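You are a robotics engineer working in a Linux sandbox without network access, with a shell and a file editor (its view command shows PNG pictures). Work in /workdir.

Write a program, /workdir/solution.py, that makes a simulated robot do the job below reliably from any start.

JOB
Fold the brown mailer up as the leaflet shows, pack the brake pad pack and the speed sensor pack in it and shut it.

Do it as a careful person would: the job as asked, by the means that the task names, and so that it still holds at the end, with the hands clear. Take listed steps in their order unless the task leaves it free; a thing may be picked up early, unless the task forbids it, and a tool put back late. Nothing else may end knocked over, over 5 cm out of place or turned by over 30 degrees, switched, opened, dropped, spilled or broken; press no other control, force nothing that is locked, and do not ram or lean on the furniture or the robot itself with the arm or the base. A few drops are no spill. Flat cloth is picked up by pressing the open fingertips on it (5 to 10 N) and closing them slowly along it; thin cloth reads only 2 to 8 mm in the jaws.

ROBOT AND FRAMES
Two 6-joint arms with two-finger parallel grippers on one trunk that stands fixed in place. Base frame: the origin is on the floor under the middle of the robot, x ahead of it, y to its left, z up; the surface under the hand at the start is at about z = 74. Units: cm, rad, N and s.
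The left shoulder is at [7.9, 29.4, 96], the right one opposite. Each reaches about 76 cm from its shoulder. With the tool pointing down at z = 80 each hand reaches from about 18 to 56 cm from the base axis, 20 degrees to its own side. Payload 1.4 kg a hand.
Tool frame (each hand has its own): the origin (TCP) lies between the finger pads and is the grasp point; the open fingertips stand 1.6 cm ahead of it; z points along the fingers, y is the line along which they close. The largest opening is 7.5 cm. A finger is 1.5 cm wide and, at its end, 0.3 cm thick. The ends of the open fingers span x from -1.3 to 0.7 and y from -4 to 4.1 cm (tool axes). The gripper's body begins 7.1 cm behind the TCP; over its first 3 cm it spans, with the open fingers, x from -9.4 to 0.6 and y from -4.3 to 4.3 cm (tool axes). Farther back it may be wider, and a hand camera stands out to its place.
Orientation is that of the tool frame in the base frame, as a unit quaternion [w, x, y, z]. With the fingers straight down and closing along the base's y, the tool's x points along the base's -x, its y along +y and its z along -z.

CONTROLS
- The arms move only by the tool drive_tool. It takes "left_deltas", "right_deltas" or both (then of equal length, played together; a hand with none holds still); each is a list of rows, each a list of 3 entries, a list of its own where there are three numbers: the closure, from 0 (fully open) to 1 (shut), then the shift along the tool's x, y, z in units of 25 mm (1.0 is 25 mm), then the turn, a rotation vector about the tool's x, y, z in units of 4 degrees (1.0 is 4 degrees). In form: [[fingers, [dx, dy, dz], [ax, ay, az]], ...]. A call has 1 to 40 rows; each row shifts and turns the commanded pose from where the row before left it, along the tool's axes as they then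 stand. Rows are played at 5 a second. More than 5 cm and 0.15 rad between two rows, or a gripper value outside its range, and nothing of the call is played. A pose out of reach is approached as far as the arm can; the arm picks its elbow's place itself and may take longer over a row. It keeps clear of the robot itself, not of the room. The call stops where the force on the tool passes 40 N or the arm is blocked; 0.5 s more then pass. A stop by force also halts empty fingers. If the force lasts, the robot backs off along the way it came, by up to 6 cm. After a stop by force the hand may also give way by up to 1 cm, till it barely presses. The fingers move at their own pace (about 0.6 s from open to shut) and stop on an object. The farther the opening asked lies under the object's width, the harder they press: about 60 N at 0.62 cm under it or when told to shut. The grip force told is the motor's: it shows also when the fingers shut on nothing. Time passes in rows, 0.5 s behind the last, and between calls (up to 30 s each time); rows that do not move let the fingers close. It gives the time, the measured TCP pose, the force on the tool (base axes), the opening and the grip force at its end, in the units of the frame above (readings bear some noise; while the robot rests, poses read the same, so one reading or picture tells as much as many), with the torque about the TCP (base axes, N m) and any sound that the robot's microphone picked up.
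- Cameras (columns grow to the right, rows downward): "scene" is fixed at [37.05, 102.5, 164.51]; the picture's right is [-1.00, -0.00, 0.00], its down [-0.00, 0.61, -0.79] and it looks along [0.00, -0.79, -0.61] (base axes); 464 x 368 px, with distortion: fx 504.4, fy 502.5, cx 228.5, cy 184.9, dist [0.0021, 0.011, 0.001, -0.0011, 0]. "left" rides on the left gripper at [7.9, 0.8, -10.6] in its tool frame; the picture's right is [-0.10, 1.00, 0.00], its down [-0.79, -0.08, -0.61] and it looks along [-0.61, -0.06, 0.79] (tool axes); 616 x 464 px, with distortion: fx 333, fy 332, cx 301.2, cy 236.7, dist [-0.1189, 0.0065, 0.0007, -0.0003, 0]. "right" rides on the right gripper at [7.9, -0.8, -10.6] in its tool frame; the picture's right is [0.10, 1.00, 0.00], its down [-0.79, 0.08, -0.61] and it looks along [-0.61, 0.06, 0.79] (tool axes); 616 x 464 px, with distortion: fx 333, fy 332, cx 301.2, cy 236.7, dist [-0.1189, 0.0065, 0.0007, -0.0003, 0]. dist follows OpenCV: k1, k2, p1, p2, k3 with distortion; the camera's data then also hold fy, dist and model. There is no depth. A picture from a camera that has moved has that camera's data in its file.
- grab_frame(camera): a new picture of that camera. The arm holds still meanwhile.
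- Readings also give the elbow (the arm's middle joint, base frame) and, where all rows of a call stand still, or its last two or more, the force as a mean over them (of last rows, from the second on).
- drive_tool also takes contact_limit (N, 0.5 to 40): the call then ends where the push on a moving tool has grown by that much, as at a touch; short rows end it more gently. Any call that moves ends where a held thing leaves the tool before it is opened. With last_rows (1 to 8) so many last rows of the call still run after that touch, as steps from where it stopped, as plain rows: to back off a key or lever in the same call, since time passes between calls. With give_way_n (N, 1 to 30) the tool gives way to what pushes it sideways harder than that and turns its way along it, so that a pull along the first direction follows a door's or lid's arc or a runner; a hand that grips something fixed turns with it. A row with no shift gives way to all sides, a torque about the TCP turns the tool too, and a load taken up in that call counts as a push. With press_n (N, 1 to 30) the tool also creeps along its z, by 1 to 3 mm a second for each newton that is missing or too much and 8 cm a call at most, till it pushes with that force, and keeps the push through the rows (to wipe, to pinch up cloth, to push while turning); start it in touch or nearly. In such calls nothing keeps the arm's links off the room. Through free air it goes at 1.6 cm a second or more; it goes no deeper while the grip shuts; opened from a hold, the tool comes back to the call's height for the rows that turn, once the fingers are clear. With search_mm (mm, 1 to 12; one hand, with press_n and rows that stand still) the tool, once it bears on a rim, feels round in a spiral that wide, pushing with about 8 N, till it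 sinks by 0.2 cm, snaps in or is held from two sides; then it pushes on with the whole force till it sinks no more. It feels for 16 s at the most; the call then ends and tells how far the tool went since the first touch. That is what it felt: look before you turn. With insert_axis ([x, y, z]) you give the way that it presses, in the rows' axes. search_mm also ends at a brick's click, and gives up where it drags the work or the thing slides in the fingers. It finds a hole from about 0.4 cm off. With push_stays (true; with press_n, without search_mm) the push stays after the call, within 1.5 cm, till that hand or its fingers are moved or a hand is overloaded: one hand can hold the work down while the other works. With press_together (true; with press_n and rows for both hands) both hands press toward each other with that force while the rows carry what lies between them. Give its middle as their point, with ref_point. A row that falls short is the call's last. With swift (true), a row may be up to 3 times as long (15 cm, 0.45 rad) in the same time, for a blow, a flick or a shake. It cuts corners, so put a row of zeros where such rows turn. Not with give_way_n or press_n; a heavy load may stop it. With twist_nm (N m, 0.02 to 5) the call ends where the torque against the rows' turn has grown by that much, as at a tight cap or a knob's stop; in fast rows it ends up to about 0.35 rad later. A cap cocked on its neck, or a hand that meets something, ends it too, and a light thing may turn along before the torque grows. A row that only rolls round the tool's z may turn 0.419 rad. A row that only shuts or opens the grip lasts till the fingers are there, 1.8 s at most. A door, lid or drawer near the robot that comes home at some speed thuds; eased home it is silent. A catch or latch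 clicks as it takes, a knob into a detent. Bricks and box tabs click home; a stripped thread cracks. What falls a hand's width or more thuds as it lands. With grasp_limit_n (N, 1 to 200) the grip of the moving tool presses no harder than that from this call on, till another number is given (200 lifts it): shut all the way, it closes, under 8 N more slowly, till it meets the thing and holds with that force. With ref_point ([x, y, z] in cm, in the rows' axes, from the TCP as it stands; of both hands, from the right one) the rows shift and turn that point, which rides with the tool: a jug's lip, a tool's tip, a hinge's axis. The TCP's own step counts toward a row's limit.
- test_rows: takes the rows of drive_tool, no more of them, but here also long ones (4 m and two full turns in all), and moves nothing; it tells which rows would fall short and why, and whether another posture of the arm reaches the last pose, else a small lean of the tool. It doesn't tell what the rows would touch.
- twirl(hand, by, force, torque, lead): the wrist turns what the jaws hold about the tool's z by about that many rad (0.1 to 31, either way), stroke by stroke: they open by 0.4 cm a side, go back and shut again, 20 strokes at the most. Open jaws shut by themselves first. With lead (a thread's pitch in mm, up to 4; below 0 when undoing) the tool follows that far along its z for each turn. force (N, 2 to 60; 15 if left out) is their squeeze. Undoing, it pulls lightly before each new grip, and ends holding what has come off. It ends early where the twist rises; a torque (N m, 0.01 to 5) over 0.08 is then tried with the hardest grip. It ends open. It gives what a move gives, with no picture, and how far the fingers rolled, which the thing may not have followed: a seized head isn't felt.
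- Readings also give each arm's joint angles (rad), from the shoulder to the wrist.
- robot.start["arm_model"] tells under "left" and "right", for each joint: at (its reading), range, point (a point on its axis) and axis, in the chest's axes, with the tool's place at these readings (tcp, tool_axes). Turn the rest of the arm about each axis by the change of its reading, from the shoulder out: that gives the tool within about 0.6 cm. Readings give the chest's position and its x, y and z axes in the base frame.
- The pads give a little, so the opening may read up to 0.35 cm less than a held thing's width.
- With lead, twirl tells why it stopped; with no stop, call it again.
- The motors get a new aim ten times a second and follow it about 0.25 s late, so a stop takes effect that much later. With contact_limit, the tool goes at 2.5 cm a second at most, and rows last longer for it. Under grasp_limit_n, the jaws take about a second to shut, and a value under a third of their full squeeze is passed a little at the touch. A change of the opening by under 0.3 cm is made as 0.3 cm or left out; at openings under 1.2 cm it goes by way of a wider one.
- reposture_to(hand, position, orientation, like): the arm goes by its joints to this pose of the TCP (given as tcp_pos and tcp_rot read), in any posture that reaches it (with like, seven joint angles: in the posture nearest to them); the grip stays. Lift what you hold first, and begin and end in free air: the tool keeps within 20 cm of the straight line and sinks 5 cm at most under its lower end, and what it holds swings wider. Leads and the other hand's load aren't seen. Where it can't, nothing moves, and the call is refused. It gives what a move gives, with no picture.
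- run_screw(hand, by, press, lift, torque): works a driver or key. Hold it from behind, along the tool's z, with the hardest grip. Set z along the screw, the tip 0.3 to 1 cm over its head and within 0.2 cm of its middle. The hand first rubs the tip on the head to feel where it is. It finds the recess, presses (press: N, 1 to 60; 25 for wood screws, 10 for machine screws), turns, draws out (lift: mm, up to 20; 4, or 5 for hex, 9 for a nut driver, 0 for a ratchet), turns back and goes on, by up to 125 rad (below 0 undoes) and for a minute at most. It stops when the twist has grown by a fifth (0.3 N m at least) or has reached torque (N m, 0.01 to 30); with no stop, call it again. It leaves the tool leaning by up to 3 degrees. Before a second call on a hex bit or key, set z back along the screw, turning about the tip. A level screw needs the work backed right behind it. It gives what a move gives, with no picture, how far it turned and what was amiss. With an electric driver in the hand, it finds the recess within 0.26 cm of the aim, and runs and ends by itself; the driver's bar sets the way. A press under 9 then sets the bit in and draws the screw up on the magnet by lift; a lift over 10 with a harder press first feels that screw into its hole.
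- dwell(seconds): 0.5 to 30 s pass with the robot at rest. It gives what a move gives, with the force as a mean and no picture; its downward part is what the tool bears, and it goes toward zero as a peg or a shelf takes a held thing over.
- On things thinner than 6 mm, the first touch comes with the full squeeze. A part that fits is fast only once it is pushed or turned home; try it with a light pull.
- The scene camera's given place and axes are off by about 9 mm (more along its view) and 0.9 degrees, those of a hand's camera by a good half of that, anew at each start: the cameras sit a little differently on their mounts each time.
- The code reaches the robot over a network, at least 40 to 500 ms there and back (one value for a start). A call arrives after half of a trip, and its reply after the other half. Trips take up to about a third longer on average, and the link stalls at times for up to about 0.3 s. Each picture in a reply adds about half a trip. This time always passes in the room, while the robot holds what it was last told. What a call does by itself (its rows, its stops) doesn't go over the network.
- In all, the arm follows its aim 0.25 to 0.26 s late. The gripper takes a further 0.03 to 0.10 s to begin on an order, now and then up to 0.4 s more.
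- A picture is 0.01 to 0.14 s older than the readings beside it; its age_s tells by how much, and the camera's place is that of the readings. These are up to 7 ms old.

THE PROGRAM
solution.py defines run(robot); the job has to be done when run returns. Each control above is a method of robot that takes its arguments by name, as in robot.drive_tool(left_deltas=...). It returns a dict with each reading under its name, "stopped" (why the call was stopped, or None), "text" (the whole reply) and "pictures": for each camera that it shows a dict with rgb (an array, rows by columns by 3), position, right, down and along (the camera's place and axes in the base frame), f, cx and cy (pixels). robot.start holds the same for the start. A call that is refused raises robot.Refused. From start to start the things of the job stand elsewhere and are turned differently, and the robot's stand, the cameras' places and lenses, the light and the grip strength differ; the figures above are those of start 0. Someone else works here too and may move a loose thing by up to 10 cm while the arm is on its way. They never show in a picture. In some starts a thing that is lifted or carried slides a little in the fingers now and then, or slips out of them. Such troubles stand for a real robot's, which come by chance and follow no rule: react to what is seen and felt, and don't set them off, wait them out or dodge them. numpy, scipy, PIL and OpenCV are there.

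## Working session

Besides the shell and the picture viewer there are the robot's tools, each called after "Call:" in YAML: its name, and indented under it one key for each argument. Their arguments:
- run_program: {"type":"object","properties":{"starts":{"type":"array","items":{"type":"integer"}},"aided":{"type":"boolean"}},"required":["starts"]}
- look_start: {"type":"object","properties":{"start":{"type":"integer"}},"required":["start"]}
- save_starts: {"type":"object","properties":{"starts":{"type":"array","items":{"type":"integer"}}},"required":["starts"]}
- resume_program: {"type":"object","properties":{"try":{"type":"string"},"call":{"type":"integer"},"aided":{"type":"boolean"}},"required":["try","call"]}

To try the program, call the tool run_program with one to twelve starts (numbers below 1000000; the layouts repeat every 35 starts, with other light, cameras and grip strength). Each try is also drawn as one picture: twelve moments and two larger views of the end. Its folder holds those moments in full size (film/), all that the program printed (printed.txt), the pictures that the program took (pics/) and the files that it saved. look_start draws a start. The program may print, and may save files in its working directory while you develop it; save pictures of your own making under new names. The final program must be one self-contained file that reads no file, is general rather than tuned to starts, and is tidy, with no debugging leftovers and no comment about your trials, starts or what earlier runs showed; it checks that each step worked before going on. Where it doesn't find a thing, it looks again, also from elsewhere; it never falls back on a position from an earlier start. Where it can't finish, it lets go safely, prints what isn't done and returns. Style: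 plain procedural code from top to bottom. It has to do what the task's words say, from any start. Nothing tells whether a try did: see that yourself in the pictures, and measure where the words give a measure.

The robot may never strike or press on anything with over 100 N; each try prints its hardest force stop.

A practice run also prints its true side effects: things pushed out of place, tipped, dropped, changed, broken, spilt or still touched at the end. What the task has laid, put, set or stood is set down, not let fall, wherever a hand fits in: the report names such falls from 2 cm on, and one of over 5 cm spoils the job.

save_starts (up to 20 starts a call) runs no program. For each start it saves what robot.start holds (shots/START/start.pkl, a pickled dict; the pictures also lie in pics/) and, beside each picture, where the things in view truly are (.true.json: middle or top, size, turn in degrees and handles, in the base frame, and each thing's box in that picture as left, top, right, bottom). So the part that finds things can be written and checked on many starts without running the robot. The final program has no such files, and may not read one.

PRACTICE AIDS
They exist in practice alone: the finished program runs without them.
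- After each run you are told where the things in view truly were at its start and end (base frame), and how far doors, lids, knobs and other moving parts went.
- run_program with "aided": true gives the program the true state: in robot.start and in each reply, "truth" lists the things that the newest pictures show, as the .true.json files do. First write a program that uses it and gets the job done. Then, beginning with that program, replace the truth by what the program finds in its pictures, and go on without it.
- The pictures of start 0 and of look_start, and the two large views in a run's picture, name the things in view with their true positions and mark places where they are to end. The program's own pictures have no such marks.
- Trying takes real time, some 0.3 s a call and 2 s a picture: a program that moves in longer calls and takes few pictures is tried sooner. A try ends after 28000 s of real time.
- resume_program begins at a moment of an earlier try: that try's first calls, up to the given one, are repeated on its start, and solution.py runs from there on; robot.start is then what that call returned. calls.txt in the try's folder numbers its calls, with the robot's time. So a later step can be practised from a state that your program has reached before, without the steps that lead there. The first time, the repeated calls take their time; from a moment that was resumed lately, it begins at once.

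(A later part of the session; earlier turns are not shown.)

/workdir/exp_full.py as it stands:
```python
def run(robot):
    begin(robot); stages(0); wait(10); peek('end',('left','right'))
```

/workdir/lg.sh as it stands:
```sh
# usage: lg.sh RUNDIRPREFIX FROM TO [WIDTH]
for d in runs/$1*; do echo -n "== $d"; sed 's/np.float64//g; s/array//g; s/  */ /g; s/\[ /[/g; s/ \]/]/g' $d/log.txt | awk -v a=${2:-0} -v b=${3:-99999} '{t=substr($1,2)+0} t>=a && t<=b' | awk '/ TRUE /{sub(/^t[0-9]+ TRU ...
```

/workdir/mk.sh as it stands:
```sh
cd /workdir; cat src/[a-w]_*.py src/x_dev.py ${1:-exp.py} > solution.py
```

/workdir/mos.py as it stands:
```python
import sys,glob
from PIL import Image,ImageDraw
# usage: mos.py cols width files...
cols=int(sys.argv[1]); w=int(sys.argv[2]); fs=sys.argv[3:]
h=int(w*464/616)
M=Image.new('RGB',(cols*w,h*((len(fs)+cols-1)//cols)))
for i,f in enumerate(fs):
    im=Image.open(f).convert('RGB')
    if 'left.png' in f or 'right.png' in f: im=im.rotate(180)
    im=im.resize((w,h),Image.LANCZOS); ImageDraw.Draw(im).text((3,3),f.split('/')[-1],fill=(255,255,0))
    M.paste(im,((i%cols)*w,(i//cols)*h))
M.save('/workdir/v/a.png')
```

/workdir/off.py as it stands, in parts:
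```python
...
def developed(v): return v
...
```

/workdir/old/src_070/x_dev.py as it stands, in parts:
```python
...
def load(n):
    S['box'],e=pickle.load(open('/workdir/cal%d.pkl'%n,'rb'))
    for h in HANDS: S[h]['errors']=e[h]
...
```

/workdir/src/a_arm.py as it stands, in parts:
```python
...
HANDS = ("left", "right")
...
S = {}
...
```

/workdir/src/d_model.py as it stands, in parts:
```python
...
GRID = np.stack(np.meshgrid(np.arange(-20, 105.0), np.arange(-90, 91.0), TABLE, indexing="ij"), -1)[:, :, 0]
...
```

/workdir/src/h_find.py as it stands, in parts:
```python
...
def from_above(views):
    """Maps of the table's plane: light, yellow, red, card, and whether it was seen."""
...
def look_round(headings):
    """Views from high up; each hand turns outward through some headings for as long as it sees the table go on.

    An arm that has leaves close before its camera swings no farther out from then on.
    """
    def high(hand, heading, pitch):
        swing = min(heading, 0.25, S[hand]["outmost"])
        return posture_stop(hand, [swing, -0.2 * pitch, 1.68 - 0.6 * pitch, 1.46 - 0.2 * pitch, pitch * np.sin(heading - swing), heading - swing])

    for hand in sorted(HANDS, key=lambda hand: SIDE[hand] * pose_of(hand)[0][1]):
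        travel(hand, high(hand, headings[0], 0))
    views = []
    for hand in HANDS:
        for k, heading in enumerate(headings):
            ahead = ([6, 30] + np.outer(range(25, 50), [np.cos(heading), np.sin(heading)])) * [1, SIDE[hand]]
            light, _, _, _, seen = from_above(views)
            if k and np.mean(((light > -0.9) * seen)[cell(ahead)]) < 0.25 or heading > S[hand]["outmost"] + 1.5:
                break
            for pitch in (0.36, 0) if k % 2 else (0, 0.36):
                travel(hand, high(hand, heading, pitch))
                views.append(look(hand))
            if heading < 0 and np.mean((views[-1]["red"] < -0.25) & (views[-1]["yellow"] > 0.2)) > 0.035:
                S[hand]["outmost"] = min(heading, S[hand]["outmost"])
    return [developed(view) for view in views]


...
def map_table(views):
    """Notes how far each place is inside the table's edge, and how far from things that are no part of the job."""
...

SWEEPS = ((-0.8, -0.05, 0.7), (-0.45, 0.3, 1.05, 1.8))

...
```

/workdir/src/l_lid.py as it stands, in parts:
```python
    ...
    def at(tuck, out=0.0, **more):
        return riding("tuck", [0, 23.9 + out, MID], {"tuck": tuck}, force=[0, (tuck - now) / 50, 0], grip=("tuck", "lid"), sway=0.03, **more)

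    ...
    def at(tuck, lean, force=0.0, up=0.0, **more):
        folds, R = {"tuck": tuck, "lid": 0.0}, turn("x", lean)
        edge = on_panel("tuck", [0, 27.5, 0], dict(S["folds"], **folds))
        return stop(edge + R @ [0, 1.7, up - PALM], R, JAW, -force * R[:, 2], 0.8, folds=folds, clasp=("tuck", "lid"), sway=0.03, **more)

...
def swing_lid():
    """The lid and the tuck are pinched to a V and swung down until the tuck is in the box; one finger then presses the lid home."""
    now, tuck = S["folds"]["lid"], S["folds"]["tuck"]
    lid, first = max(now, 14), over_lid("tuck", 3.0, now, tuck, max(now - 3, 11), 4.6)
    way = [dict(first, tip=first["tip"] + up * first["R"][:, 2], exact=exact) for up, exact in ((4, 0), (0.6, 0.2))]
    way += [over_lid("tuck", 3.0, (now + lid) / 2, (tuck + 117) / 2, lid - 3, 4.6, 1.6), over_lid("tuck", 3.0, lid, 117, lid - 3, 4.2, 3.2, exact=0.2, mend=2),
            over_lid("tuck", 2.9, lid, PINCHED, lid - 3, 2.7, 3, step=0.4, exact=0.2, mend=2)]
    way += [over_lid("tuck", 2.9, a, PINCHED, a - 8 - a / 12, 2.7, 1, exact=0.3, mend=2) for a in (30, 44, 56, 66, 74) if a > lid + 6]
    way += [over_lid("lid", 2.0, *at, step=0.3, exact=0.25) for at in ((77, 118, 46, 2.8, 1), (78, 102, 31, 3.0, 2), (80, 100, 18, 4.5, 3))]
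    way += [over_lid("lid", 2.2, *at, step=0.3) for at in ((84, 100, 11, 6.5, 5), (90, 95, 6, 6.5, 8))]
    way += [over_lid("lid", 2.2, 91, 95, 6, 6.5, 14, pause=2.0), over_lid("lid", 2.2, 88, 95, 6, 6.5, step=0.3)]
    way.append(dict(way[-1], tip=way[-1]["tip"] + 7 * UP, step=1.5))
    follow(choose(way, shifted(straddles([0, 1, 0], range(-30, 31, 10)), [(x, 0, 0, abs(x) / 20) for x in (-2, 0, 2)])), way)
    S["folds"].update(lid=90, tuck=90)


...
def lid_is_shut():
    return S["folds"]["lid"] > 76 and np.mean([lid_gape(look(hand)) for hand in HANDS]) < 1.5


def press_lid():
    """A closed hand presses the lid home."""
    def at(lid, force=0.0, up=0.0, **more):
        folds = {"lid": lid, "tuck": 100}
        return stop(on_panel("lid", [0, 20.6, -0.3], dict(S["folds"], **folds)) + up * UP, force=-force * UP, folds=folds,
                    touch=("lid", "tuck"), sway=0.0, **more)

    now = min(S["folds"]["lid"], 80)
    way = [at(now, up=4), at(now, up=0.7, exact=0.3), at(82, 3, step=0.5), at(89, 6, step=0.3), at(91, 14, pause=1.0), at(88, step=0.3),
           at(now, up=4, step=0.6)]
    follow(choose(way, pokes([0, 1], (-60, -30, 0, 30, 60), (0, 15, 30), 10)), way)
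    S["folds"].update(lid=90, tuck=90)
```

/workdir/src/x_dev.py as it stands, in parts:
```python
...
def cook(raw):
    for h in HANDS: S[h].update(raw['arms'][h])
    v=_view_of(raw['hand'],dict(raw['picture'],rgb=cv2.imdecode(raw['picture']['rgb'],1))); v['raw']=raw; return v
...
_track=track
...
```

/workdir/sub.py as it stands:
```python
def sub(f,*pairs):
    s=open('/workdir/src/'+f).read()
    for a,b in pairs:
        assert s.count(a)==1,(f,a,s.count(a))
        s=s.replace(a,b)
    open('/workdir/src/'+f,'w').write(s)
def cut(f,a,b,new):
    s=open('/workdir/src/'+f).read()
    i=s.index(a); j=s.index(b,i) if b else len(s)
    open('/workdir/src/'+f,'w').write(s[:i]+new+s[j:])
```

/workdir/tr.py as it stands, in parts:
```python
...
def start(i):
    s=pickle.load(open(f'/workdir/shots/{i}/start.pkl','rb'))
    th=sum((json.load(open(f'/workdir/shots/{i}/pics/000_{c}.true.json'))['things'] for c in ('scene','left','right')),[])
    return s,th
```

Call:
resume_program:
  try: "125_start17"
  call: 706
  aided: true

```text
start 17: the program ran to its end; ended at 1649 s after 33 calls; force stops 0; side effects: none; picture: runs/127_start17/film.png
truly, at the start (base frame, cm): brown mailer middle [36.0, 2.6, 74.1], turned -81.0 degrees; brake pad pack middle [48.6, 31.4, 74.8], turned -123.0 degrees; brown mailer inside top [36.4, 2.7, 74.3], turned -81.0 degrees; speed sensor pack middle [46.2, -37.2, 74.8], turned -73.0 degrees; brown mailer right inner wall middle [38.9, -15.8, 74.1], turned to 0.0 degrees (shut 90.0, open 0.0); brown mailer right wall top middle [38.4, -12.7, 74.1], turned to 0.0 degrees (shut 90.0, open 0.0); brown mailer right outer wall middle [37.9, -9.5, 74.1], turned to -0.0 degrees (shut 90.0, open 0.0); brown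 mailer right front ear middle [29.5, -10.1, 74.1], turned to -0.0 degrees (shut 90.0, open 0.0); brown mailer right back ear middle [46.1, -7.4, 74.1], turned to 0.0 degrees (shut 90.0, open 0.0); brown mailer front wall middle [27.6, 1.3, 74.1], turned to 0.0 degrees (shut 90.0, open 0.0); brown mailer right lid wing middle [54.4, -4.9, 74.1], turned to 0.0 degrees (shut 90.0, open 0.0); brown mailer back wall middle [44.5, 3.9, 74.1], turned to -0.0 degrees (shut 90.0, open 0.0); brown mailer lid middle [52.7, 5.2, 74.1], turned to -0.0 degrees (shut 90.0, open 0.0); leaflet middle [71.5, -17.5, 87.3], turned -98.0 degrees; brown mailer left front ear middle [25.9, 12.6, 74.1], turned to -0.0 degrees (shut 90.0, open 0.0); brown mailer left inner wall middle [33.1, 21.0, 74.1], turned to 0.0 degrees (shut 90.0, open 0.0)
truly, at the end (base frame, cm): brown mailer right wall top middle [39.8, -8.1, 80.0], turned to 80.6 degrees (shut 90.0, open 0.0); brown mailer left wall top middle [39.9, 9.9, 80.0], turned to 81.1 degrees (shut 90.0, open 0.0); brown mailer right outer wall middle [39.8, -8.5, 77.1], turned to 89.6 degrees (shut 90.0, open 0.0); brown mailer left outer wall middle [39.9, 10.2, 77.1], turned to 89.6 degrees (shut 90.0, open 0.0); brown mailer right inner wall middle [39.8, -7.8, 77.2], turned to 98.6 degrees (shut 90.0, open 0.0); brown mailer right lid wing middle [39.9, -7.2, 77.6], turned to 92.6 degrees (shut 90.0, open 0.0); brown mailer left inner wall middle [39.9, 9.5, 77.2], turned to 98.1 degrees (shut 90.0, open 0.0); brown mailer left lid wing middle [40.0, 9.0, 77.6], turned to 92.5 degrees (shut 90.0, open 0.0); brown mailer lid middle [39.9, 0.9, 79.7], turned to 91.3 degrees (shut 90.0, open 0.0); brown mailer front wall middle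 [34.2, 0.9, 77.0], turned to 89.4 degrees (shut 90.0, open 0.0); brown mailer tuck flap middle [34.5, 0.9, 77.0], turned to 88.3 degrees (shut 90.0, open 0.0); brown mailer back wall middle [45.5, 0.8, 77.1], turned to 91.0 degrees (shut 90.0, open 0.0); leaflet middle [71.5, -17.5, 87.3], turned -98.0 degrees
truly, parts that move: brown mailer right inner wall turns from 90 (shut) to 0 (open) degrees: 0 at the start, 0 to 98.6 on the way, 98.6 at the end; brown mailer right wall top turns from 90 (shut) to 0 (open) degrees: 0 at the start, 0 to 80.6 on the way, 80.6 at the end; brown mailer right outer wall turns from 90 (shut) to 0 (open) degrees: -0 at the start, -0 to 89.6 on the way, 89.6 at the end; brown mailer right front ear turns from 90 (shut) to 0 (open) degrees: -0 at the start, -0 to -0 on the way, -0 at the end; brown mailer right back ear turns from 90 (shut) to 0 (open) degrees: 0 at the start, 0 to 0 on the way, 0 at the end; brown mailer front wall turns from 90 (shut) to 0 (open) degrees: 0 at the start, 0 to 89.4 on the way, 89.4 at the end; brown mailer right lid wing turns from 90 (shut) to 0 (open) degrees: 0 at the start, 0 to 92.6 on the way, 92.6 at the end; brown mailer back wall turns from 90 (shut) to 0 (open) degrees: -0 at the start, -0 to 91 on the way, 91 at the end
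[np.float64(-2.2736420441699328), np.float64(-3.2285717027213043)]
[np.float64(-3.9561371568556836), np.float64(-3.501408748021696)]
```

```bash
cd /workdir; grep TRUE runs/127_start17/log.txt | sed 's/.*\(t[0-9]*\) *TRUE \(.\).*\(lid=[0-9]* tuck=[0-9]*\).*/\1 \2 \3/'; cat > t.py <<'E'
import glob
exec(compile(''.join(open(f).read() for f in sorted(glob.glob('/workdir/src/[a-w]_*.py'))+['/workdir/src/x_dev.py']),'all','exec'))
print=_print
o=pickle.load(open('runs/125_start13/obs_0040.pkl','rb')); S.clear(); S.update(o['S']); S['inside']=np.full(GRID.shape[:2],99.); S['apart']=S['inside'].copy()
print(GRID[0,0],GRID[-1,-1],[S[h]['outmost'] for h in HANDS])
vs=[developed(cook(r)) for r in o['raws']]
_track(vs,None,2.5); vs=[developed(v) for v in vs]
map_table(vs)
light,yellow,red,card,seen=from_above(vs)
im=np.dstack([np.exp(light)*(1-yellow),np.exp(light),np.exp(light)*(1+red)])*200*seen[...,None]
im=np.clip(im,0,255).astype(np.uint8); im[np.abs(S['inside'])<.7]=(0,255,0); im[np.abs(S['apart'])<.7]=(0,0,255)
im=cv2.resize(im[::-1,::-1],None,fx=4,fy=4,interpolation=cv2.INTER_NEAREST)
tiles=[cv2.resize(cv2.imdecode(r['picture']['rgb'],1)[...,::-1],(205,155)) for r in o['raws']]
mos=np.vstack([np.hstack(tiles[k:k+6]) for k in range(0,18,6)])
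W=max(im.shape[1],mos.shape[1]); pad=lambda a:np.pad(a,((0,0),(0,W-a.shape[1]),(0,0)))
cv2.imwrite('v/a.png',np.vstack([pad(im),pad(mos)]))
E
python3 t.py
```

```text
t1552 b lid=90 tuck=89
t1575 c lid=90 tuck=89
t1625 b lid=91 tuck=88
t1648 c lid=91 tuck=88
[-20. -90.  74.] [104.  90.  74.] [2.0, -0.8]
```

View /workdir/v/a.png

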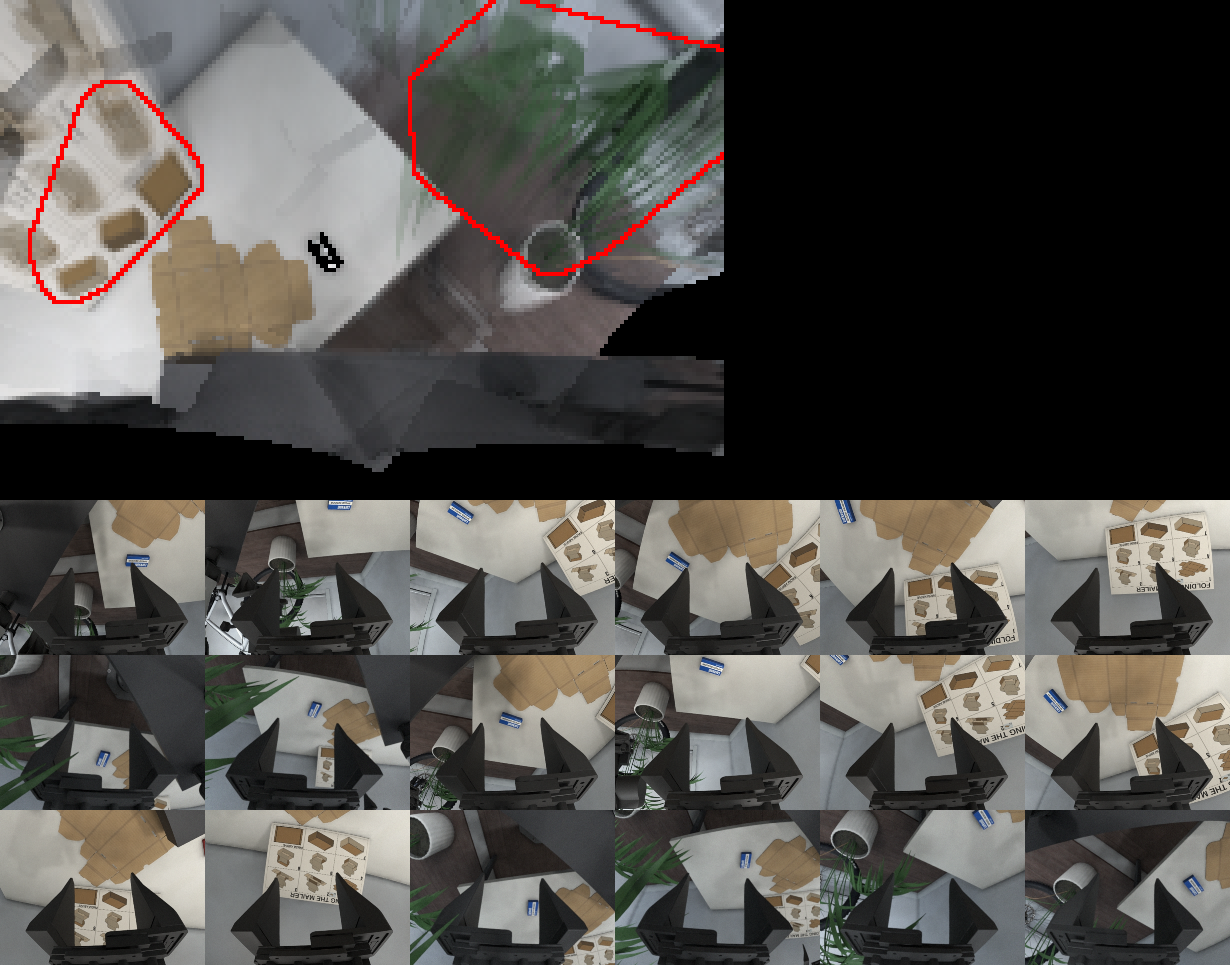

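```bash
cd /workdir; sed -n 1,135p src/f_cam.py; grep -n "def gap_to_things" -A14 src/d_model.py; grep -n "outmost" src/*.py | cut -c1-60
```

```text
# ---------------------------------------------------------------- cameras

BRAKE, SENSOR = "brake pad pack", "speed sensor pack"
PACKS = {BRAKE: np.array([7.5, 4.8, 1.7]), SENSOR: np.array([8.5, 4.5, 1.7])}


def project(view, points):
    d = (np.asarray(points, float) - view["p"]) @ view["R"]
    depth = np.maximum(d[..., 2], 1e-3)
    x, y = d[..., 0] / depth, d[..., 1] / depth
    k1, k2, p1, p2 = view["dist"][:4]
    r2 = np.minimum(x * x + y * y, 2.6)
    k = 1 + k1 * r2 + k2 * r2 * r2
    u = view["f"] * (x * k + 2 * p1 * x * y + p2 * (r2 + 2 * x * x)) + view["cx"]
    v = view["fy"] * (y * k + p1 * (r2 + 2 * y * y) + 2 * p2 * x * y) + view["cy"]
    return np.clip(np.stack([u, v], -1), -1e4, 1e4)


def rays_through(view, uv):
    """The rays through pixels, in the camera's axes."""
    lens = np.array([[view["f"], 0, view["cx"]], [0, view["fy"], view["cy"]], [0, 0, 1.0]])
    flat = cv2.undistortPoints(np.asarray(uv, float).reshape(-1, 1, 2), lens, view["dist"])[:, 0]
    return np.c_[flat, np.ones(len(flat))]


def sample(image, uv, outside=0.0):
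    uv = np.asarray(uv, np.float32)
    if not uv.size:
        return uv[..., 0]
    return cv2.remap(image, uv[..., 0], uv[..., 1], cv2.INTER_LINEAR, borderValue=outside).reshape(uv.shape[:-1])


def mount(hand, errors):
    """The hand camera's place and axes in the tool frame."""
    along = unit([-0.609, -0.059 * SIDE[hand], 0.791])
    R = frame(along, [-0.097 * SIDE[hand], 0.995, 0.0])
    return np.array([7.9, 0.8 * SIDE[hand], -10.6]) + errors[6:9], spin(errors[9:12]) @ R


def camera_pose(view, errors):
    p, R = true_pose(view["hand"], view["q"], view["lag"], errors)
    at, axes = mount(view["hand"], errors)
    return p + R @ at, R @ axes


def arms_in(view):
    """Where the hand's own fingers and the other arm hide things in a picture."""
    hand, other = view["hand"], S[OTHER[view["hand"]]]
    at, axes = mount(hand, S[hand]["errors"])
    p, R = forward(hand, view["q"])
    own = (dict(view, p=p + R @ at, R=R @ axes), *arm_balls(hand, view["q"], view["opening"]), 0.3, LIMBS[:3])
    others = (view, *arm_balls(OTHER[hand], other["q"] + deflection(other["q"], other["errors"]), other["opening"]), 1.0, LIMBS)
    mask, angles = np.zeros(view["layers"].shape[1:], np.uint8), np.arange(8) * np.pi / 4
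    for eye, centres, radii, margin, limbs in (own, others):
        ring = np.c_[np.cos(angles), np.sin(angles)] @ eye["R"][:, :2].T
        for limb in limbs:
            limb = limb[(centres[limb] - eye["p"]) @ eye["R"][:, 2] > 3]
            if len(limb):
                uv = project(eye, centres[limb, None] + (radii[limb, None, None] + margin) * ring)
                cv2.fillConvexPoly(mask, cv2.convexHull(uv.reshape(-1, 2).astype(np.int32)), 1)
    return mask


def view_of(hand, picture):
    """A picture as layers of light, yellow and red, with the arm's posture and what the arms hide."""
    arm = S[hand]
    image = np.log(cv2.GaussianBlur(np.asarray(picture["rgb"], np.float32), (0, 0), 0.7) + 8)
    view = {"hand": hand, "q": arm["q"], "lag": arm["lag"], "opening": arm["opening"],
            "layers": np.stack([image.mean(2), image[..., 1] - image[..., 2], image[..., 0] - image[..., 1]]),
            "f": picture["f"], "fy": picture.get("fy", picture["f"]), "cx": picture["cx"], "cy": picture["cy"],
            "dist": np.array(picture.get("dist", [0.0] * 5), float)}
    coarse = view["layers"][:, ::4, ::4]
    arm["whites"].append(np.median(coarse[:, coarse[0] >= np.percentile(coarse[0], 85)], axis=1))
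    view["p"], view["R"] = camera_pose(view, arm["errors"])
    view["hidden"] = arms_in(view)
    return developed(view)


def developed(view):
    """Sets a view's colours against the table's white, and marks where it shows card."""
    whites = np.array(S[view["hand"]]["whites"])
    white = np.median(whites[whites[:, 0] > whites[:, 0].max() - 0.4], axis=0)
    light, yellow, red = view["layers"] - white[:, None, None]
    card = np.clip(yellow / 0.3, 0, 1) * ((red > -0.03) & (red < 0.65))
    paints = {BRAKE: opened((red - yellow > 0.33) & (light > -1.8), 2), SENSOR: opened((yellow < -0.25) & (red < -0.1), 2)}
    hidden = np.any([view["hidden"]] + [hull_of(largest(grown(paint, 7))) | grown(paint, 7) for paint in paints.values()], 0)
    clear = (~hidden | (cv2.erode(card, np.ones((3, 3))) > 0.6)).astype(np.float32)
    grid = np.mgrid[4:light.shape[1]:9, 4:light.shape[0]:9].reshape(2, -1).T
    votes = np.clip(3 * sample(card, grid) - 1.5, -0.5, 0.5) * sample(clear, grid)
    view["p"], view["R"] = camera_pose(view, S[view["hand"]]["errors"])
    return dict(view, light=light, yellow=yellow, red=red, card=card, paints=paints, clear=clear,
                rays=rays_through(view, grid[votes != 0]), votes=votes[votes != 0])


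def look(hand):
    """A view from a hand's camera, once its arm is at rest."""
    for _ in range(3):
        picture = listen(S["robot"].grab_frame(camera=hand))["pictures"][hand]
        p, R = forward(hand, S[hand]["q"])
        if np.linalg.norm(picture["position"] - p - R @ mount(hand, ERROR_MEAN)[0]) < 0.45:
            break
        wait(0.6)
    return view_of(hand, picture)


# ---------------------------------------------------------------- following the mailer in the pictures

def bounds_table():
    """The planes that bound the panels (owner, normal, limit), and points along their edges (owner, place, two normals)."""
    planes, edges = [], []
    for k, panel in enumerate(PANELS.values()):
        planes += [(k, *normal, 0, limit) for normal, limit in zip(panel["normals"], panel["limits"])]
        planes += [(k, 0, 0, 1, 2 * MID), (k, 0, 0, -1, 0)]
        for a, b, normal in zip(panel["corners"], np.roll(panel["corners"], -1, 0), panel["normals"]):
            count = int(np.linalg.norm(b - a) / 0.7)
            edges += [(k, *(a + (b - a) * (i + 0.5) / count), MID + face * MID, *normal, 0, 0, 0, face) for i in range(count) for face in (1, -1)]
    return np.array(planes), np.array(edges)


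PLANES, EDGES = bounds_table()
LINEAGE = np.eye(len(PANELS))
for _index, _panel in enumerate(PANELS.values()):
    if _panel["parent"]:
        LINEAGE[_index] += LINEAGE[list(PANELS).index(_panel["parent"])]
FOLDS = slice(3, 3 + len(PANELS))
ERRORS = {hand: slice(FOLDS.stop + k * len(ERROR_MEAN), FOLDS.stop + (k + 1) * len(ERROR_MEAN)) for k, hand in enumerate(HANDS)}
# How far joints and camera may be off in one picture alone, and how far an arm's errors may change between two looks.
JITTER = np.r_[0.001 + 0.5 * BACKLASH, [0.03] * 3, [0.0005] * 3]
DRIFT = np.r_[[0.0015] * 6, [0.0001] * 10, [0.05] * 3, [0.0001] * 3]


def placed(box, folds):
    """The panels' turns and shifts in the base frame."""
79:def gap_to_things(points):
80-    """How far points are from the things that are no part of the job; these are low or lean away."""
81-    return S["apart"][cell(points)] + 0.45 * (points[..., 2] - TABLE)
82-
83-
84-def distance_out(mask):
85-    """How far each cell is outside a region; below 0 within it."""
86-    mask = mask.astype(np.uint8)
87-    return np.clip(cv2.distanceTransform(1 - mask, cv2.DIST_L2, 5) - cv2.distanceTransform(mask, cv2.DIST_L2, 5), -99, 99)
88-
89-
90-def largest(mask):
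91-    _, labels, stats, _ = cv2.connectedComponentsWithStats(mask.astype(np.uint8))
92-    return labels == 1 + stats[1:, 4].argmax() if mask.any() else mask > 0
93-
src/a_arm.py:163:        S[hand] = {"errors": ERROR_MEAN.cop
src/e_plan.py:93:        room = np.minimum(room, S[hand]["ou
src/e_plan.py:183:    opening, outmost = max(arm["asked"], g
src/e_plan.py:189:            via[0] = SIDE[hand] * min(SIDE
src/g_hands.py:18:        swing = min(0.45 + np.clip(SIDE[ha
src/h_find.py:22:        swing = min(heading, 0.25, S[hand][
src/h_find.py:32:            if k and np.mean(((light > -0.9
src/h_find.py:38:                S[hand]["outmost"] = min(he
src/x_dev.py:63:    S['robot']=Counted(robot,call); S['reply
```

```bash
cd /workdir; cp -r src old/src_125; cat > t.py <<'E'
exec(open('/workdir/sub.py').read())
sub('h_find.py',('''        swing = min(heading, 0.25, S[hand]["outmost"])''','''        swing = heading if heading > 0.9 else min(heading, 0.25, S[hand]["outmost"])'''),
('''np.outer(range(25, 50), [np.cos(heading), np.sin(heading)]))''','''np.outer(range(25, 50), [np.cos(0.85 * heading), np.sin(0.85 * heading)]))'''),
('(-0.45, 0.3, 1.05, 1.8))','(-0.45, 0.3, 1.0, 1.7))'),
('> 0.035:','> 10.035:'))
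sub('l_lid.py',('6.5, 14, pause=2.0)','6.5, 14, pause=7.0)'),('at(91, 14, pause=1.0)','at(91, 14, pause=20)'),('for hand in HANDS]) < 1.5','for hand in HANDS]) < 0.3'))
E
python3 t.py; sh mk.sh exp_full.py
```

```text
(no output)
```

Call:
run_program:
  starts: [13]
  aided: true

```text
start 13: the program crashed; ended at 51 s after 41 calls; force stops 3, the hardest at 43 N; side effects: palm is still touched; picture: runs/128_start13/film.png
truly, at the start (base frame, cm): brown mailer middle [27.2, 40.3, 74.1], turned -170.0 degrees; brake pad pack middle [1.4, 56.0, 74.8], turned -91.0 degrees; brown mailer inside top [27.3, 39.9, 74.3], turned -170.0 degrees; speed sensor pack middle [40.5, 9.7, 74.8], turned -143.0 degrees; brown mailer back wall middle [28.7, 31.8, 74.1], turned to -0.0 degrees (shut 90.0, open 0.0); brown mailer tuck flap middle [31.6, 15.7, 74.1], turned to -0.0 degrees (shut 90.0, open 0.0); brown mailer left back ear middle [40.0, 34.0, 74.1], turned to 0.0 degrees (shut 90.0, open 0.0); brown mailer left outer wall middle [39.3, 42.4, 74.1], turned to -0.0 degrees (shut 90.0, open 0.0); brown mailer left wall top middle [42.5, 43.0, 74.1], turned to 0.0 degrees (shut 90.0, open 0.0); brown mailer front wall middle [25.8, 48.7, 74.1], turned to 0.0 degrees (shut 90.0, open 0.0); brown mailer lid middle [30.2, 23.6, 74.1], turned to -0.0 degrees (shut 90.0, open 0.0); brown mailer left front ear middle [37.1, 50.5, 74.1], turned to -0.0 degrees (shut 90.0, open 0.0); brown mailer left lid wing middle [40.4, 25.3, 74.1], turned to 0.0 degrees (shut 90.0, open 0.0); brown mailer left inner wall middle [45.6, 43.5, 74.1], turned to 0.0 degrees (shut 90.0, open 0.0); brown mailer right back ear middle [17.4, 30.0, 74.1], turned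 to 0.0 degrees (shut 90.0, open 0.0); brown mailer right outer wall middle [15.2, 38.1, 74.1], turned to -0.0 degrees (shut 90.0, open 0.0)
truly, at the end (base frame, cm): brown mailer middle [27.2, 40.3, 74.1], turned -170.0 degrees; brake pad pack middle [1.4, 56.0, 74.8], turned -91.0 degrees; brown mailer inside top [27.3, 39.9, 74.3], turned -170.0 degrees; speed sensor pack middle [40.5, 9.7, 74.8], turned -143.0 degrees; brown mailer left lid wing middle [40.4, 25.3, 74.1], turned to 0.0 degrees (shut 90.0, open 0.0); brown mailer left back ear middle [40.0, 34.0, 74.1], turned to 0.0 degrees (shut 90.0, open 0.0); brown mailer lid middle [30.2, 23.6, 74.1], turned to -0.0 degrees (shut 90.0, open 0.0); brown mailer back wall middle [28.7, 31.8, 74.1], turned to -0.0 degrees (shut 90.0, open 0.0); brown mailer tuck flap middle [31.6, 15.7, 74.1], turned to -0.0 degrees (shut 90.0, open 0.0); brown mailer left outer wall middle [39.3, 42.4, 74.1], turned to -0.0 degrees (shut 90.0, open 0.0); brown mailer left wall top middle [42.5, 43.0, 74.1], turned to 0.0 degrees (shut 90.0, open 0.0); brown mailer left inner wall middle [45.6, 43.5, 74.1], turned to 0.0 degrees (shut 90.0, open 0.0); brown mailer right lid wing middle [20.0, 21.7, 74.1], turned to 0.0 degrees (shut 90.0, open 0.0); brown mailer right back ear middle [17.4, 30.0, 74.1], turned to 0.0 degrees (shut 90.0, open 0.0); brown mailer left front ear middle [37.1, 50.5, 74.1], turned to -0.0 degrees (shut 90.0, open 0.0); brown mailer front wall middle [25.8, 48.7, 74.1], turned to 0.0 degrees (shut 90.0, open 0.0)
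truly, parts that move: brown mailer back wall turns from 90 (shut) to 0 (open) degrees: -0 at the start, -0 to -0 on the way, -0 at the end; brown mailer tuck flap turns from 90 (shut) to 0 (open) degrees: -0 at the start, -0 to -0 on the way, -0 at the end; brown mailer left back ear turns from 90 (shut) to 0 (open) degrees: 0 at the start, 0 to 0 on the way, 0 at the end; brown mailer left outer wall turns from 90 (shut) to 0 (open) degrees: -0 at the start, -0 to -0 on the way, -0 at the end; brown mailer left wall top turns from 90 (shut) to 0 (open) degrees: 0 at the start, 0 to 0 on the way, 0 at the end; brown mailer front wall turns from 90 (shut) to 0 (open) degrees: 0 at the start, 0 to 0 on the way, 0 at the end; brown mailer lid turns from 90 (shut) to 0 (open) degrees: -0 at the start, -0 to -0 on the way, -0 at the end; brown mailer left front ear turns from 90 (shut) to 0 (open) degrees: -0 at the start, -0 to -0 on the way, -0 at the end
GAVE UP the right arm was stopped on its way
Traceback (most recent call last):
  File "solution.py", line 2190, in run
    begin(robot); stages(0); wait(10); peek('end',('left','right'))
                  ~~~~~~^^^
  File "solution.py", line 2181, in stages
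    withdraw()
    ~~~~~~~~^^
  File "solution.py", line 1005, in withdraw
    travel(hand, rest)
    ~~~~~~^^^^^^^^^^^^
  File "solution.py", line 644, in travel
    raise Hitch("the %s arm was stopped on its way" % hand)
<run_path>.Hitch: the right arm was stopped on its way
```

```bash
cd /workdir; cut -c1-260 runs/128_start13/log.txt; tail -22 runs/128_start13/calls.txt | cut -c1-200; python3 - <<'E'
import pickle
s=pickle.load(open('/workdir/shots/13/start.pkl','rb'))
print({k:v for k,v in s.items() if 'tcp_pos' in k or 'joint' in k or 'elbow' in k})
E
python3 mos.py 3 500 shots/13/pics/*.png runs/128_start13/film/11*.png runs/128_start13/film/06*.png
```

```text
t19  obs18 llllllrr 0.80  [  28.    40.2 -170.9] err[ 0.7 -0.1 -0.8]  
t19  pack brake LOST ([1.4, 56.0, 74.8], -91.0)
t19  pack speed (array([41.1,  9.5, 73.8]), 37, np.float64(1.7), np.float64(0.39)) ([40.5, 9.7, 74.8], -143.0)
t22 miss r 7.92 [-106.   54.   93.  131. -193.  -97.] [32. -3. 91. 76. 11.  5.]
t41 STOP row 4 (right hand): the force on the tool passed its limit at 41 N (the reading ['as far as the arm can: row 3 (row 3: joint 4 at its end (1 is at the shoulder); short by 0.6 cm and 0.035 rad)']
t41   at right [ 27.7 -14.2 102.6] [-172.3  -14.2   28.6] q [ 0.5 -0.1  1.6  1.3  0.2  0.1] F [-3.8  9.9  9.5] want [0. 0. 0.] adings are from after the stop); the commanded pose is now the measured one
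t42 GAVE UP the right arm was stopped on its way
t42 ! GAVE UP the right arm was stopped on its way
t48 STOP row 10 (right hand): the force on the tool passed its limit at 41 N (the readin 
t48   at right [ 30.4  -7.2 110.5] [-169.6   -7.2   36.5] q [ 0.3 -0.   1.6  1.1  1.  -0.2] F [-1.   1.4  3.8] want [0. 0. 0.] eadings are from after the stop); the commanded pose is now the measured one
t51 STOP row 9 (right hand): the force on the tool passed its limit at 43 N (the reading 
t51   at right [ 30.6  -7.3 110.2] [-169.4   -7.3   36.2] q [ 0.3 -0.   1.6  1.1  1.  -0.2] F [-0.8  2.4  3.2] want [0. 0. 0.] adings are from after the stop); the commanded pose is now the measured one
20 25.4 s drive_tool
21 26.5 s drive_tool
22 26.6 s grab_frame
23 28.2 s drive_tool
24 28.3 s grab_frame
25 30.5 s drive_tool
26 30.6 s grab_frame
27 32.2 s drive_tool
28 32.2 s grab_frame
29 34.5 s drive_tool
30 34.5 s grab_frame
31 36.3 s drive_tool
32 36.3 s grab_frame
33 38.4 s drive_tool
34 38.4 s grab_frame
35 40.0 s drive_tool
36 40.1 s grab_frame
37 41.4 s drive_tool
38 42.3 s drive_tool
39 45.9 s drive_tool
40 48.4 s drive_tool
41 50.7 s drive_tool
{'left_tcp_pos': [32.2, 37.09, 97.62], 'left_joint angles': [-0.222, 0.154, 0.0, 1.674, 1.309, 1.578, -0.241], 'left_elbow': [11.9, 31.29, 122.11], 'right_tcp_pos': [26.67, 4.37, 95.35], 'right_joint angles': [0.935, 0.611, 0.0, 1.133, 1.386, 1.553, 0.915], 'right_elbow': [16.2, -16.2, 117.59]}
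```

View /workdir/v/a.png

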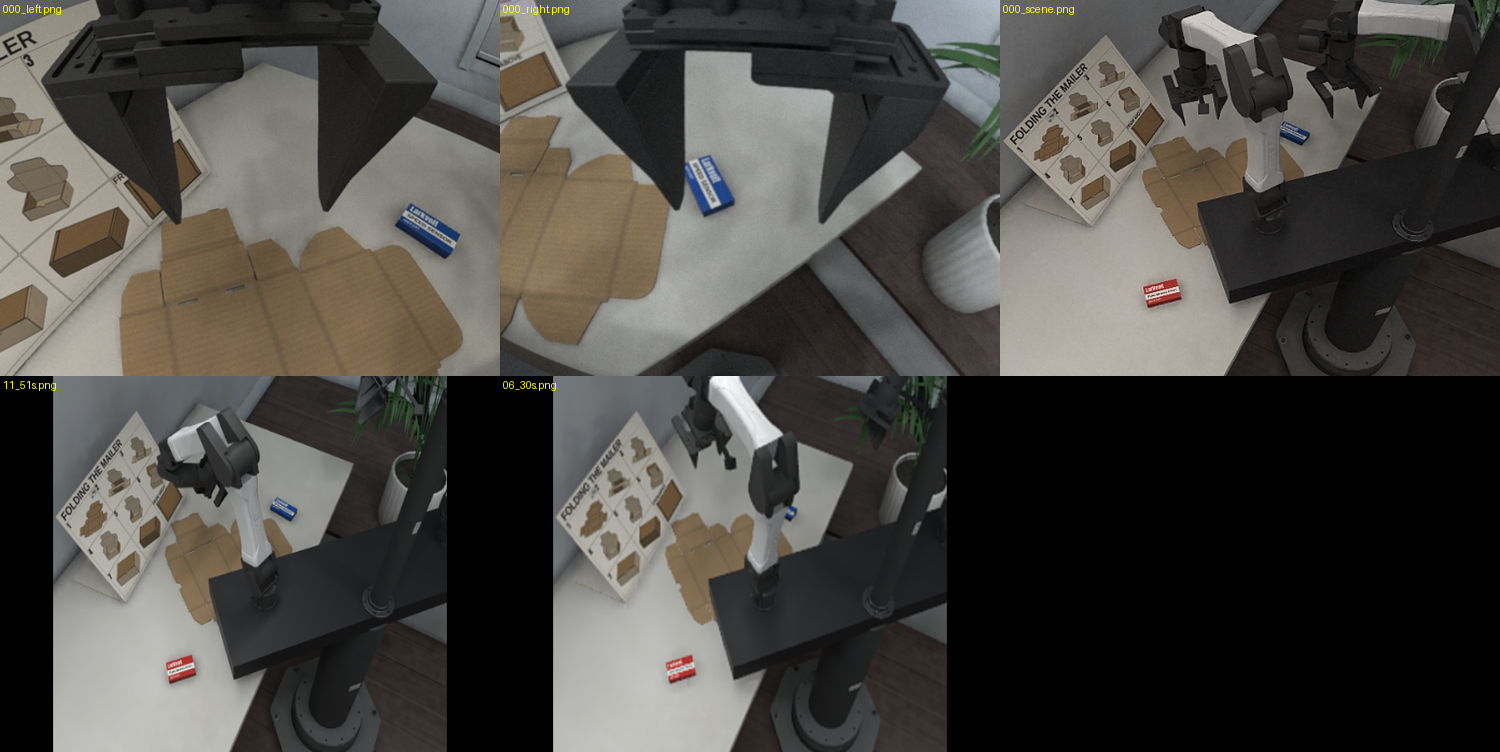

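```bash
cd /workdir; sed -i 's/> 10.035:/> 0.035:/' src/h_find.py; sed -i 's/^    withdraw()\n_print//' src/x_dev.py; sh mk.sh exp_full.py
```

```text
(no output)
```

Call:
run_program:
  starts: [13]
  aided: true

```text
start 13: the program ran to its end; ended at 469 s after 218 calls; force stops 1, the hardest at 40 N; side effects: none; picture: runs/129_start13/film.png
truly, at the start (base frame, cm): brown mailer middle [27.2, 40.3, 74.1], turned -170.0 degrees; brake pad pack middle [1.4, 56.0, 74.8], turned -91.0 degrees; brown mailer inside top [27.3, 39.9, 74.3], turned -170.0 degrees; speed sensor pack middle [40.5, 9.7, 74.8], turned -143.0 degrees; brown mailer back wall middle [28.7, 31.8, 74.1], turned to -0.0 degrees (shut 90.0, open 0.0); brown mailer tuck flap middle [31.6, 15.7, 74.1], turned to -0.0 degrees (shut 90.0, open 0.0); brown mailer left back ear middle [40.0, 34.0, 74.1], turned to 0.0 degrees (shut 90.0, open 0.0); brown mailer left outer wall middle [39.3, 42.4, 74.1], turned to -0.0 degrees (shut 90.0, open 0.0); brown mailer left wall top middle [42.5, 43.0, 74.1], turned to 0.0 degrees (shut 90.0, open 0.0); brown mailer front wall middle [25.8, 48.7, 74.1], turned to 0.0 degrees (shut 90.0, open 0.0); brown mailer lid middle [30.2, 23.6, 74.1], turned to -0.0 degrees (shut 90.0, open 0.0); brown mailer left front ear middle [37.1, 50.5, 74.1], turned to -0.0 degrees (shut 90.0, open 0.0); brown mailer left lid wing middle [40.4, 25.3, 74.1], turned to 0.0 degrees (shut 90.0, open 0.0); brown mailer left inner wall middle [45.6, 43.5, 74.1], turned to 0.0 degrees (shut 90.0, open 0.0); brown mailer right back ear middle [17.4, 30.0, 74.1], turned to 0.0 degrees (shut 90.0, open 0.0); brown mailer right outer wall middle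 [15.2, 38.1, 74.1], turned to -0.0 degrees (shut 90.0, open 0.0)
truly, at the end (base frame, cm): brown mailer middle [42.5, 6.0, 74.1], turned 158.0 degrees; brake pad pack middle [1.4, 56.0, 74.8], turned -91.0 degrees; brown mailer inside top [42.3, 5.6, 74.3], turned 158.0 degrees; speed sensor pack middle [24.1, 60.5, 74.8], turned -121.0 degrees; brown mailer right lid wing middle [26.5, -5.9, 74.2], turned to 0.5 degrees (shut 90.0, open 0.0); brown mailer right back ear middle [28.6, 2.5, 74.2], turned to 0.4 degrees (shut 90.0, open 0.0); brown mailer right front ear middle [35.0, 18.1, 74.2], turned to 0.0 degrees (shut 90.0, open 0.0); brown mailer right inner wall middle [25.2, 13.0, 74.2], turned to 0.1 degrees (shut 90.0, open 0.0); brown mailer right wall top middle [28.1, 11.8, 74.2], turned to 0.2 degrees (shut 90.0, open 0.0); brown mailer front wall middle [45.7, 13.9, 74.2], turned to 0.0 degrees (shut 90.0, open 0.0); brown mailer right outer wall middle [31.1, 10.6, 74.2], turned to 0.0 degrees (shut 90.0, open 0.0); brown mailer lid middle [36.1, -9.7, 74.2], turned to -0.0 degrees (shut 90.0, open 0.0); brown mailer back wall middle [39.2, -2.0, 74.2], turned to 0.0 degrees (shut 90.0, open 0.0); brown mailer tuck flap middle [33.0, -17.2, 74.2], turned to 0.4 degrees (shut 90.0, open 0.0); brown mailer left front ear middle [56.3, 9.4, 74.2], turned to 0.2 degrees (shut 90.0, open 0.0); leaflet middle [47.9, 63.1, 87.3], turned -43.0 degrees
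truly, parts that move: brown mailer back wall turns from 90 (shut) to 0 (open) degrees: -0 at the start, -1.5 to 0.1 on the way, 0 at the end; brown mailer tuck flap turns from 90 (shut) to 0 (open) degrees: -0 at the start, -0 to 0.4 on the way, 0.4 at the end; brown mailer left back ear turns from 90 (shut) to 0 (open) degrees: 0 at the start, 0 to 0.4 on the way, 0.4 at the end; brown mailer left outer wall turns from 90 (shut) to 0 (open) degrees: -0 at the start, -0.7 to 0.1 on the way, 0 at the end; brown mailer left wall top turns from 90 (shut) to 0 (open) degrees: 0 at the start, 0 to 0 on the way, 0 at the end; brown mailer front wall turns from 90 (shut) to 0 (open) degrees: 0 at the start, 0 to 0.1 on the way, 0 at the end; brown mailer lid turns from 90 (shut) to 0 (open) degrees: -0 at the start, -0.4 to 0.1 on the way, -0 at the end; brown mailer left front ear turns from 90 (shut) to 0 (open) degrees: -0 at the start, -0 to 0.2 on the way, 0.2 at the end
raise the front and back walls: the right hand was held up
raise the front and back walls: the right hand was held up
raise the front and back walls: the right arm was stopped on its way
raise the front and back walls: the right hand was held up
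GAVE UP could not raise the front and back walls
```

```bash
cd /workdir; sh lg.sh 129_start13 0 500 210 | grep -v "obs[0-9]* [lr]* 0\.[89].*\] $"
```

```text
== runs/129_start13
t19 pack brake LOST ([1.4, 56.0, 74.8], -91.0)
t19 pack speed (([41.3, 9.4, 73.8]), 37, (1.7), (0.37)) ([40.5, 9.7, 74.8], -143.0)
t47 pack brake (([2.5, 56.5, 73.9]), 88, (1.7), (0.3)) ([1.4, 56.0, 74.8], -91.0)
t47 pack speed (([41. , 9. , 73.8]), 36, (1.7), (0.37)) ([40.5, 9.7, 74.8], -143.0)
t47 places [42. 6. 154.9] [42. 1. -89.4]
t56 plan left 0.80 [0. -1. 0.] tilt13 az-90 
t61 pack speed (([40.7, 9.3, 73.9]), 36, (1.7), (0.15)) ([40.5, 9.7, 74.8], -143.0)
t85 pack speed (([25.2, 60.6, 73.9]), 58, (1.7), (0.14)) ([24.1, 60.5, 74.8], -121.0)
t89 obs69 lr 0.68 [27.7 39.7 -171.3] err[0.5 -0.5 -1.3]  M69
t89 plan left 0.38 [-5. -8. 0.] tilt0 az0 | [-3. 14. 0.] tilt28 az-150
t93 obs72 lr 0.62 [27.7 39.9 -171.3] err[0.4 -0.4 -1.3] 
t132 STOP row 4 (right hand): the force on the tool passed its limit at 40 N (the reading 
t132 at right [32.6 -8.5 77.] [2.3 17.1 3.] q [0.9 0.4 2.3 0.2 -0.2 1.3] F [-5. 1.6 -1.9] want [0. 0. 0.] adings are from after the stop); the commanded pose is now the measured one
t148 obs89 lr 0.89 [40.1 9.5 -193.6] err[-0.5 -1. -1.3]  M89
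t148 plan left 1.00 [11. -8. 0.] tilt15 az90 | [-3. 14. 0.] tilt28 az-150
t199 obs108 lr 0.92 [42.1 5.6 -206.3] err[-0.5 -1. -1.4]  M108
t266 DONE lay_out  M133
t266 plan left 0.73 [0. 0. 0.] tilt90 az110 | [3. 9.2 0.] tilt50 az-120
t280 STOP ["ached as far as the arm can: row 7 (row 7: the arm would meet the robot's body; short by 0.9 cm and 0.035 rad)"]
t280 at right [34.9 -0.8 74.3] [3.6 8.9 0.3] q [1. 0.6 2.5 -0.9 -0.3 0.7] F [0.9 1.4 13.5] want [0. 0. -20.] 
t280 ! raise the front and back walls: the right hand was held up
t280 STOP ["ached as far as the arm can: row 1 (row 1: the arm would meet the robot's body; short by 0.9 cm and 0.017 rad)"]
t280 at right [34.9 -0.8 74.3] [3.5 8.9 0.3] q [1. 0.6 2.5 -0.9 -0.3 0.7] F [0. 1.5 13.7] want [0. 0. 0.] 
t283 STOP ["roached as far as the arm can: row 4 (row 4: the arm would meet the robot's body; short by 0.3 cm and 0.0 rad)"]
t283 at right [28.6 -7.7 74.7] [6.1 17.9 0.7] q [1.1 0.4 2.7 -0.6 -0.3 0.6] F [4.3 2.4 -7.1] want [0. 0. 0.] 
t294 obs145 lr 0.87 [35.7 2.8 -194.1] err[-0.8 -0.8 -1.4] front=0/0 back=1/-0 base=1/0 cpu2 M145
t294 plan left 0.62 [11. -8. 0.] tilt15 az90 | [-4. 3. 0.] tilt15 az-120
t299 obs148 lr 0.67 [35.9 2.8 -194.2] err[-0.6 -0.8 -1.5] 
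t299 travel right 79 -0.16
t337 obs163 lr 0.91 [41.8 5.1 -202.8] err[-0.6 -1.1 -1.4] front=0/0 back=2/0 base=1/0  M163
t337 plan left 0.50 [0. 0. 0.] tilt90 az120 | [3. 8.4 0.] tilt40 az-120
t356 STOP ["ached as far as the arm can: row 8 (row 8: the arm would meet the robot's body; short by 1.3 cm and 0.052 rad)"]
t356 at right [35.3 -0.9 74.2] [3.6 8.2 0.2] q [1. 0.6 2.5 -0.8 -0.2 1.8] F [-2.7 -2.7 19.1] want [0. 0. -20.] 
t356 ! raise the front and back walls: the right hand was held up
t357 STOP ["ached as far as the arm can: row 1 (row 1: the arm would meet the robot's body; short by 0.5 cm and 0.017 rad)"]
t357 at right [35.5 -1. 74.2] [3.4 8.2 0.2] q [1. 0.6 2.5 -0.8 -0.2 1.8] F [-3.4 -1.5 18.7] want [0. 0. 0.] 
t359 STOP ["ached as far as the arm can: row 1 (row 1: the arm would meet the robot's body; short by 2.7 cm and 0.035 rad)"]
t359 at right [35.7 0.1 75.1] [3.6 7. 1.1] q [1. 0.6 2.5 -0.8 -0.2 1.8] F [-4.5 -1.1 18.6] want [0. 0. 0.] 
t372 miss r 5.17 [18. -280. 134. -135. 27. 61.] [45. 37. 98. 81. 58. -66.]
t372 obs178 lr 0.91 [41.2 3.9 -202.6] err[-0.6 -1.3 -1.4] back=2/-0 front=0/0 base=1/0  M178
t372 plan left 0.64 [0. 0. 0.] tilt90 az120 | [3. 9.2 0.] tilt50 az-120
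t377 STOP ["hed as far as the arm can: row 14 (row 14: the arm would meet the robot's body; short by 0.6 cm and 0.052 rad)"]
t377 at right [16.5 -1.8 87.3] [20.6 14.7 13.3] q [0.8 0.4 1.9 0.9 0.7 -0.6] F [7.7 4.8 -1.8] want [0. 0. 0.] 
t380 ! raise the front and back walls: the right arm was stopped on its way
t383 obs185 lr 0.92 [41.2 4.1 -202.6] err[-0.6 -1.1 -1.4] front=0/0 back=2/-0 base=1/0  M185
t383 plan left 0.64 [0. 0. 0.] tilt90 az120 | [3. 9.2 0.] tilt50 az-120
t397 STOP ["ached as far as the arm can: row 7 (row 7: the arm would meet the robot's body; short by 0.9 cm and 0.035 rad)"]
t397 at right [34.5 -2.5 74.3] [3.6 8.7 0.3] q [1. 0.6 2.6 -1. -0.2 0.8] F [0.2 1.4 14.1] want [0. 0. -20.] 
t397 ! raise the front and back walls: the right hand was held up
t398 STOP ["ached as far as the arm can: row 1 (row 1: the arm would meet the robot's body; short by 0.8 cm and 0.017 rad)"]
t398 at right [34.6 -2.5 74.3] [3.5 8.7 0.3] q [1. 0.6 2.6 -1. -0.2 0.8] F [0. 2.5 12.5] want [0. 0. 0.] 
t401 STOP ["roached as far as the arm can: row 4 (row 4: the arm would meet the robot's body; short by 0.8 cm and 0.0 rad)"]
t401 at right [28.2 -10.2 73.9] [6.5 18.2 -0.1] q [1. 0.3 2.8 -0.7 -0.2 0.7] F [2.9 2.1 -6.7] want [0. 0. 0.] 
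t413 obs197 lr 0.90 [36.9 2.1 -197.1] err[-0.8 -0.8 -1.3] front=0/0 back=1/-1 base=1/0  M197
t413 plan left 0.86 [11. -8. 0.] tilt15 az120 | [-4. 3. 0.] tilt15 az-150
t458 obs215 lr 0.92 [41.9 5. -203.5] err[-0.5 -1. -1.3] front=0/0 back=2/0 base=1/0  M215
t458 GAVE UP could not raise the front and back walls
t458 ! GAVE UP could not raise the front and back walls => end [42.5 6. -202.2] be-?=2
```

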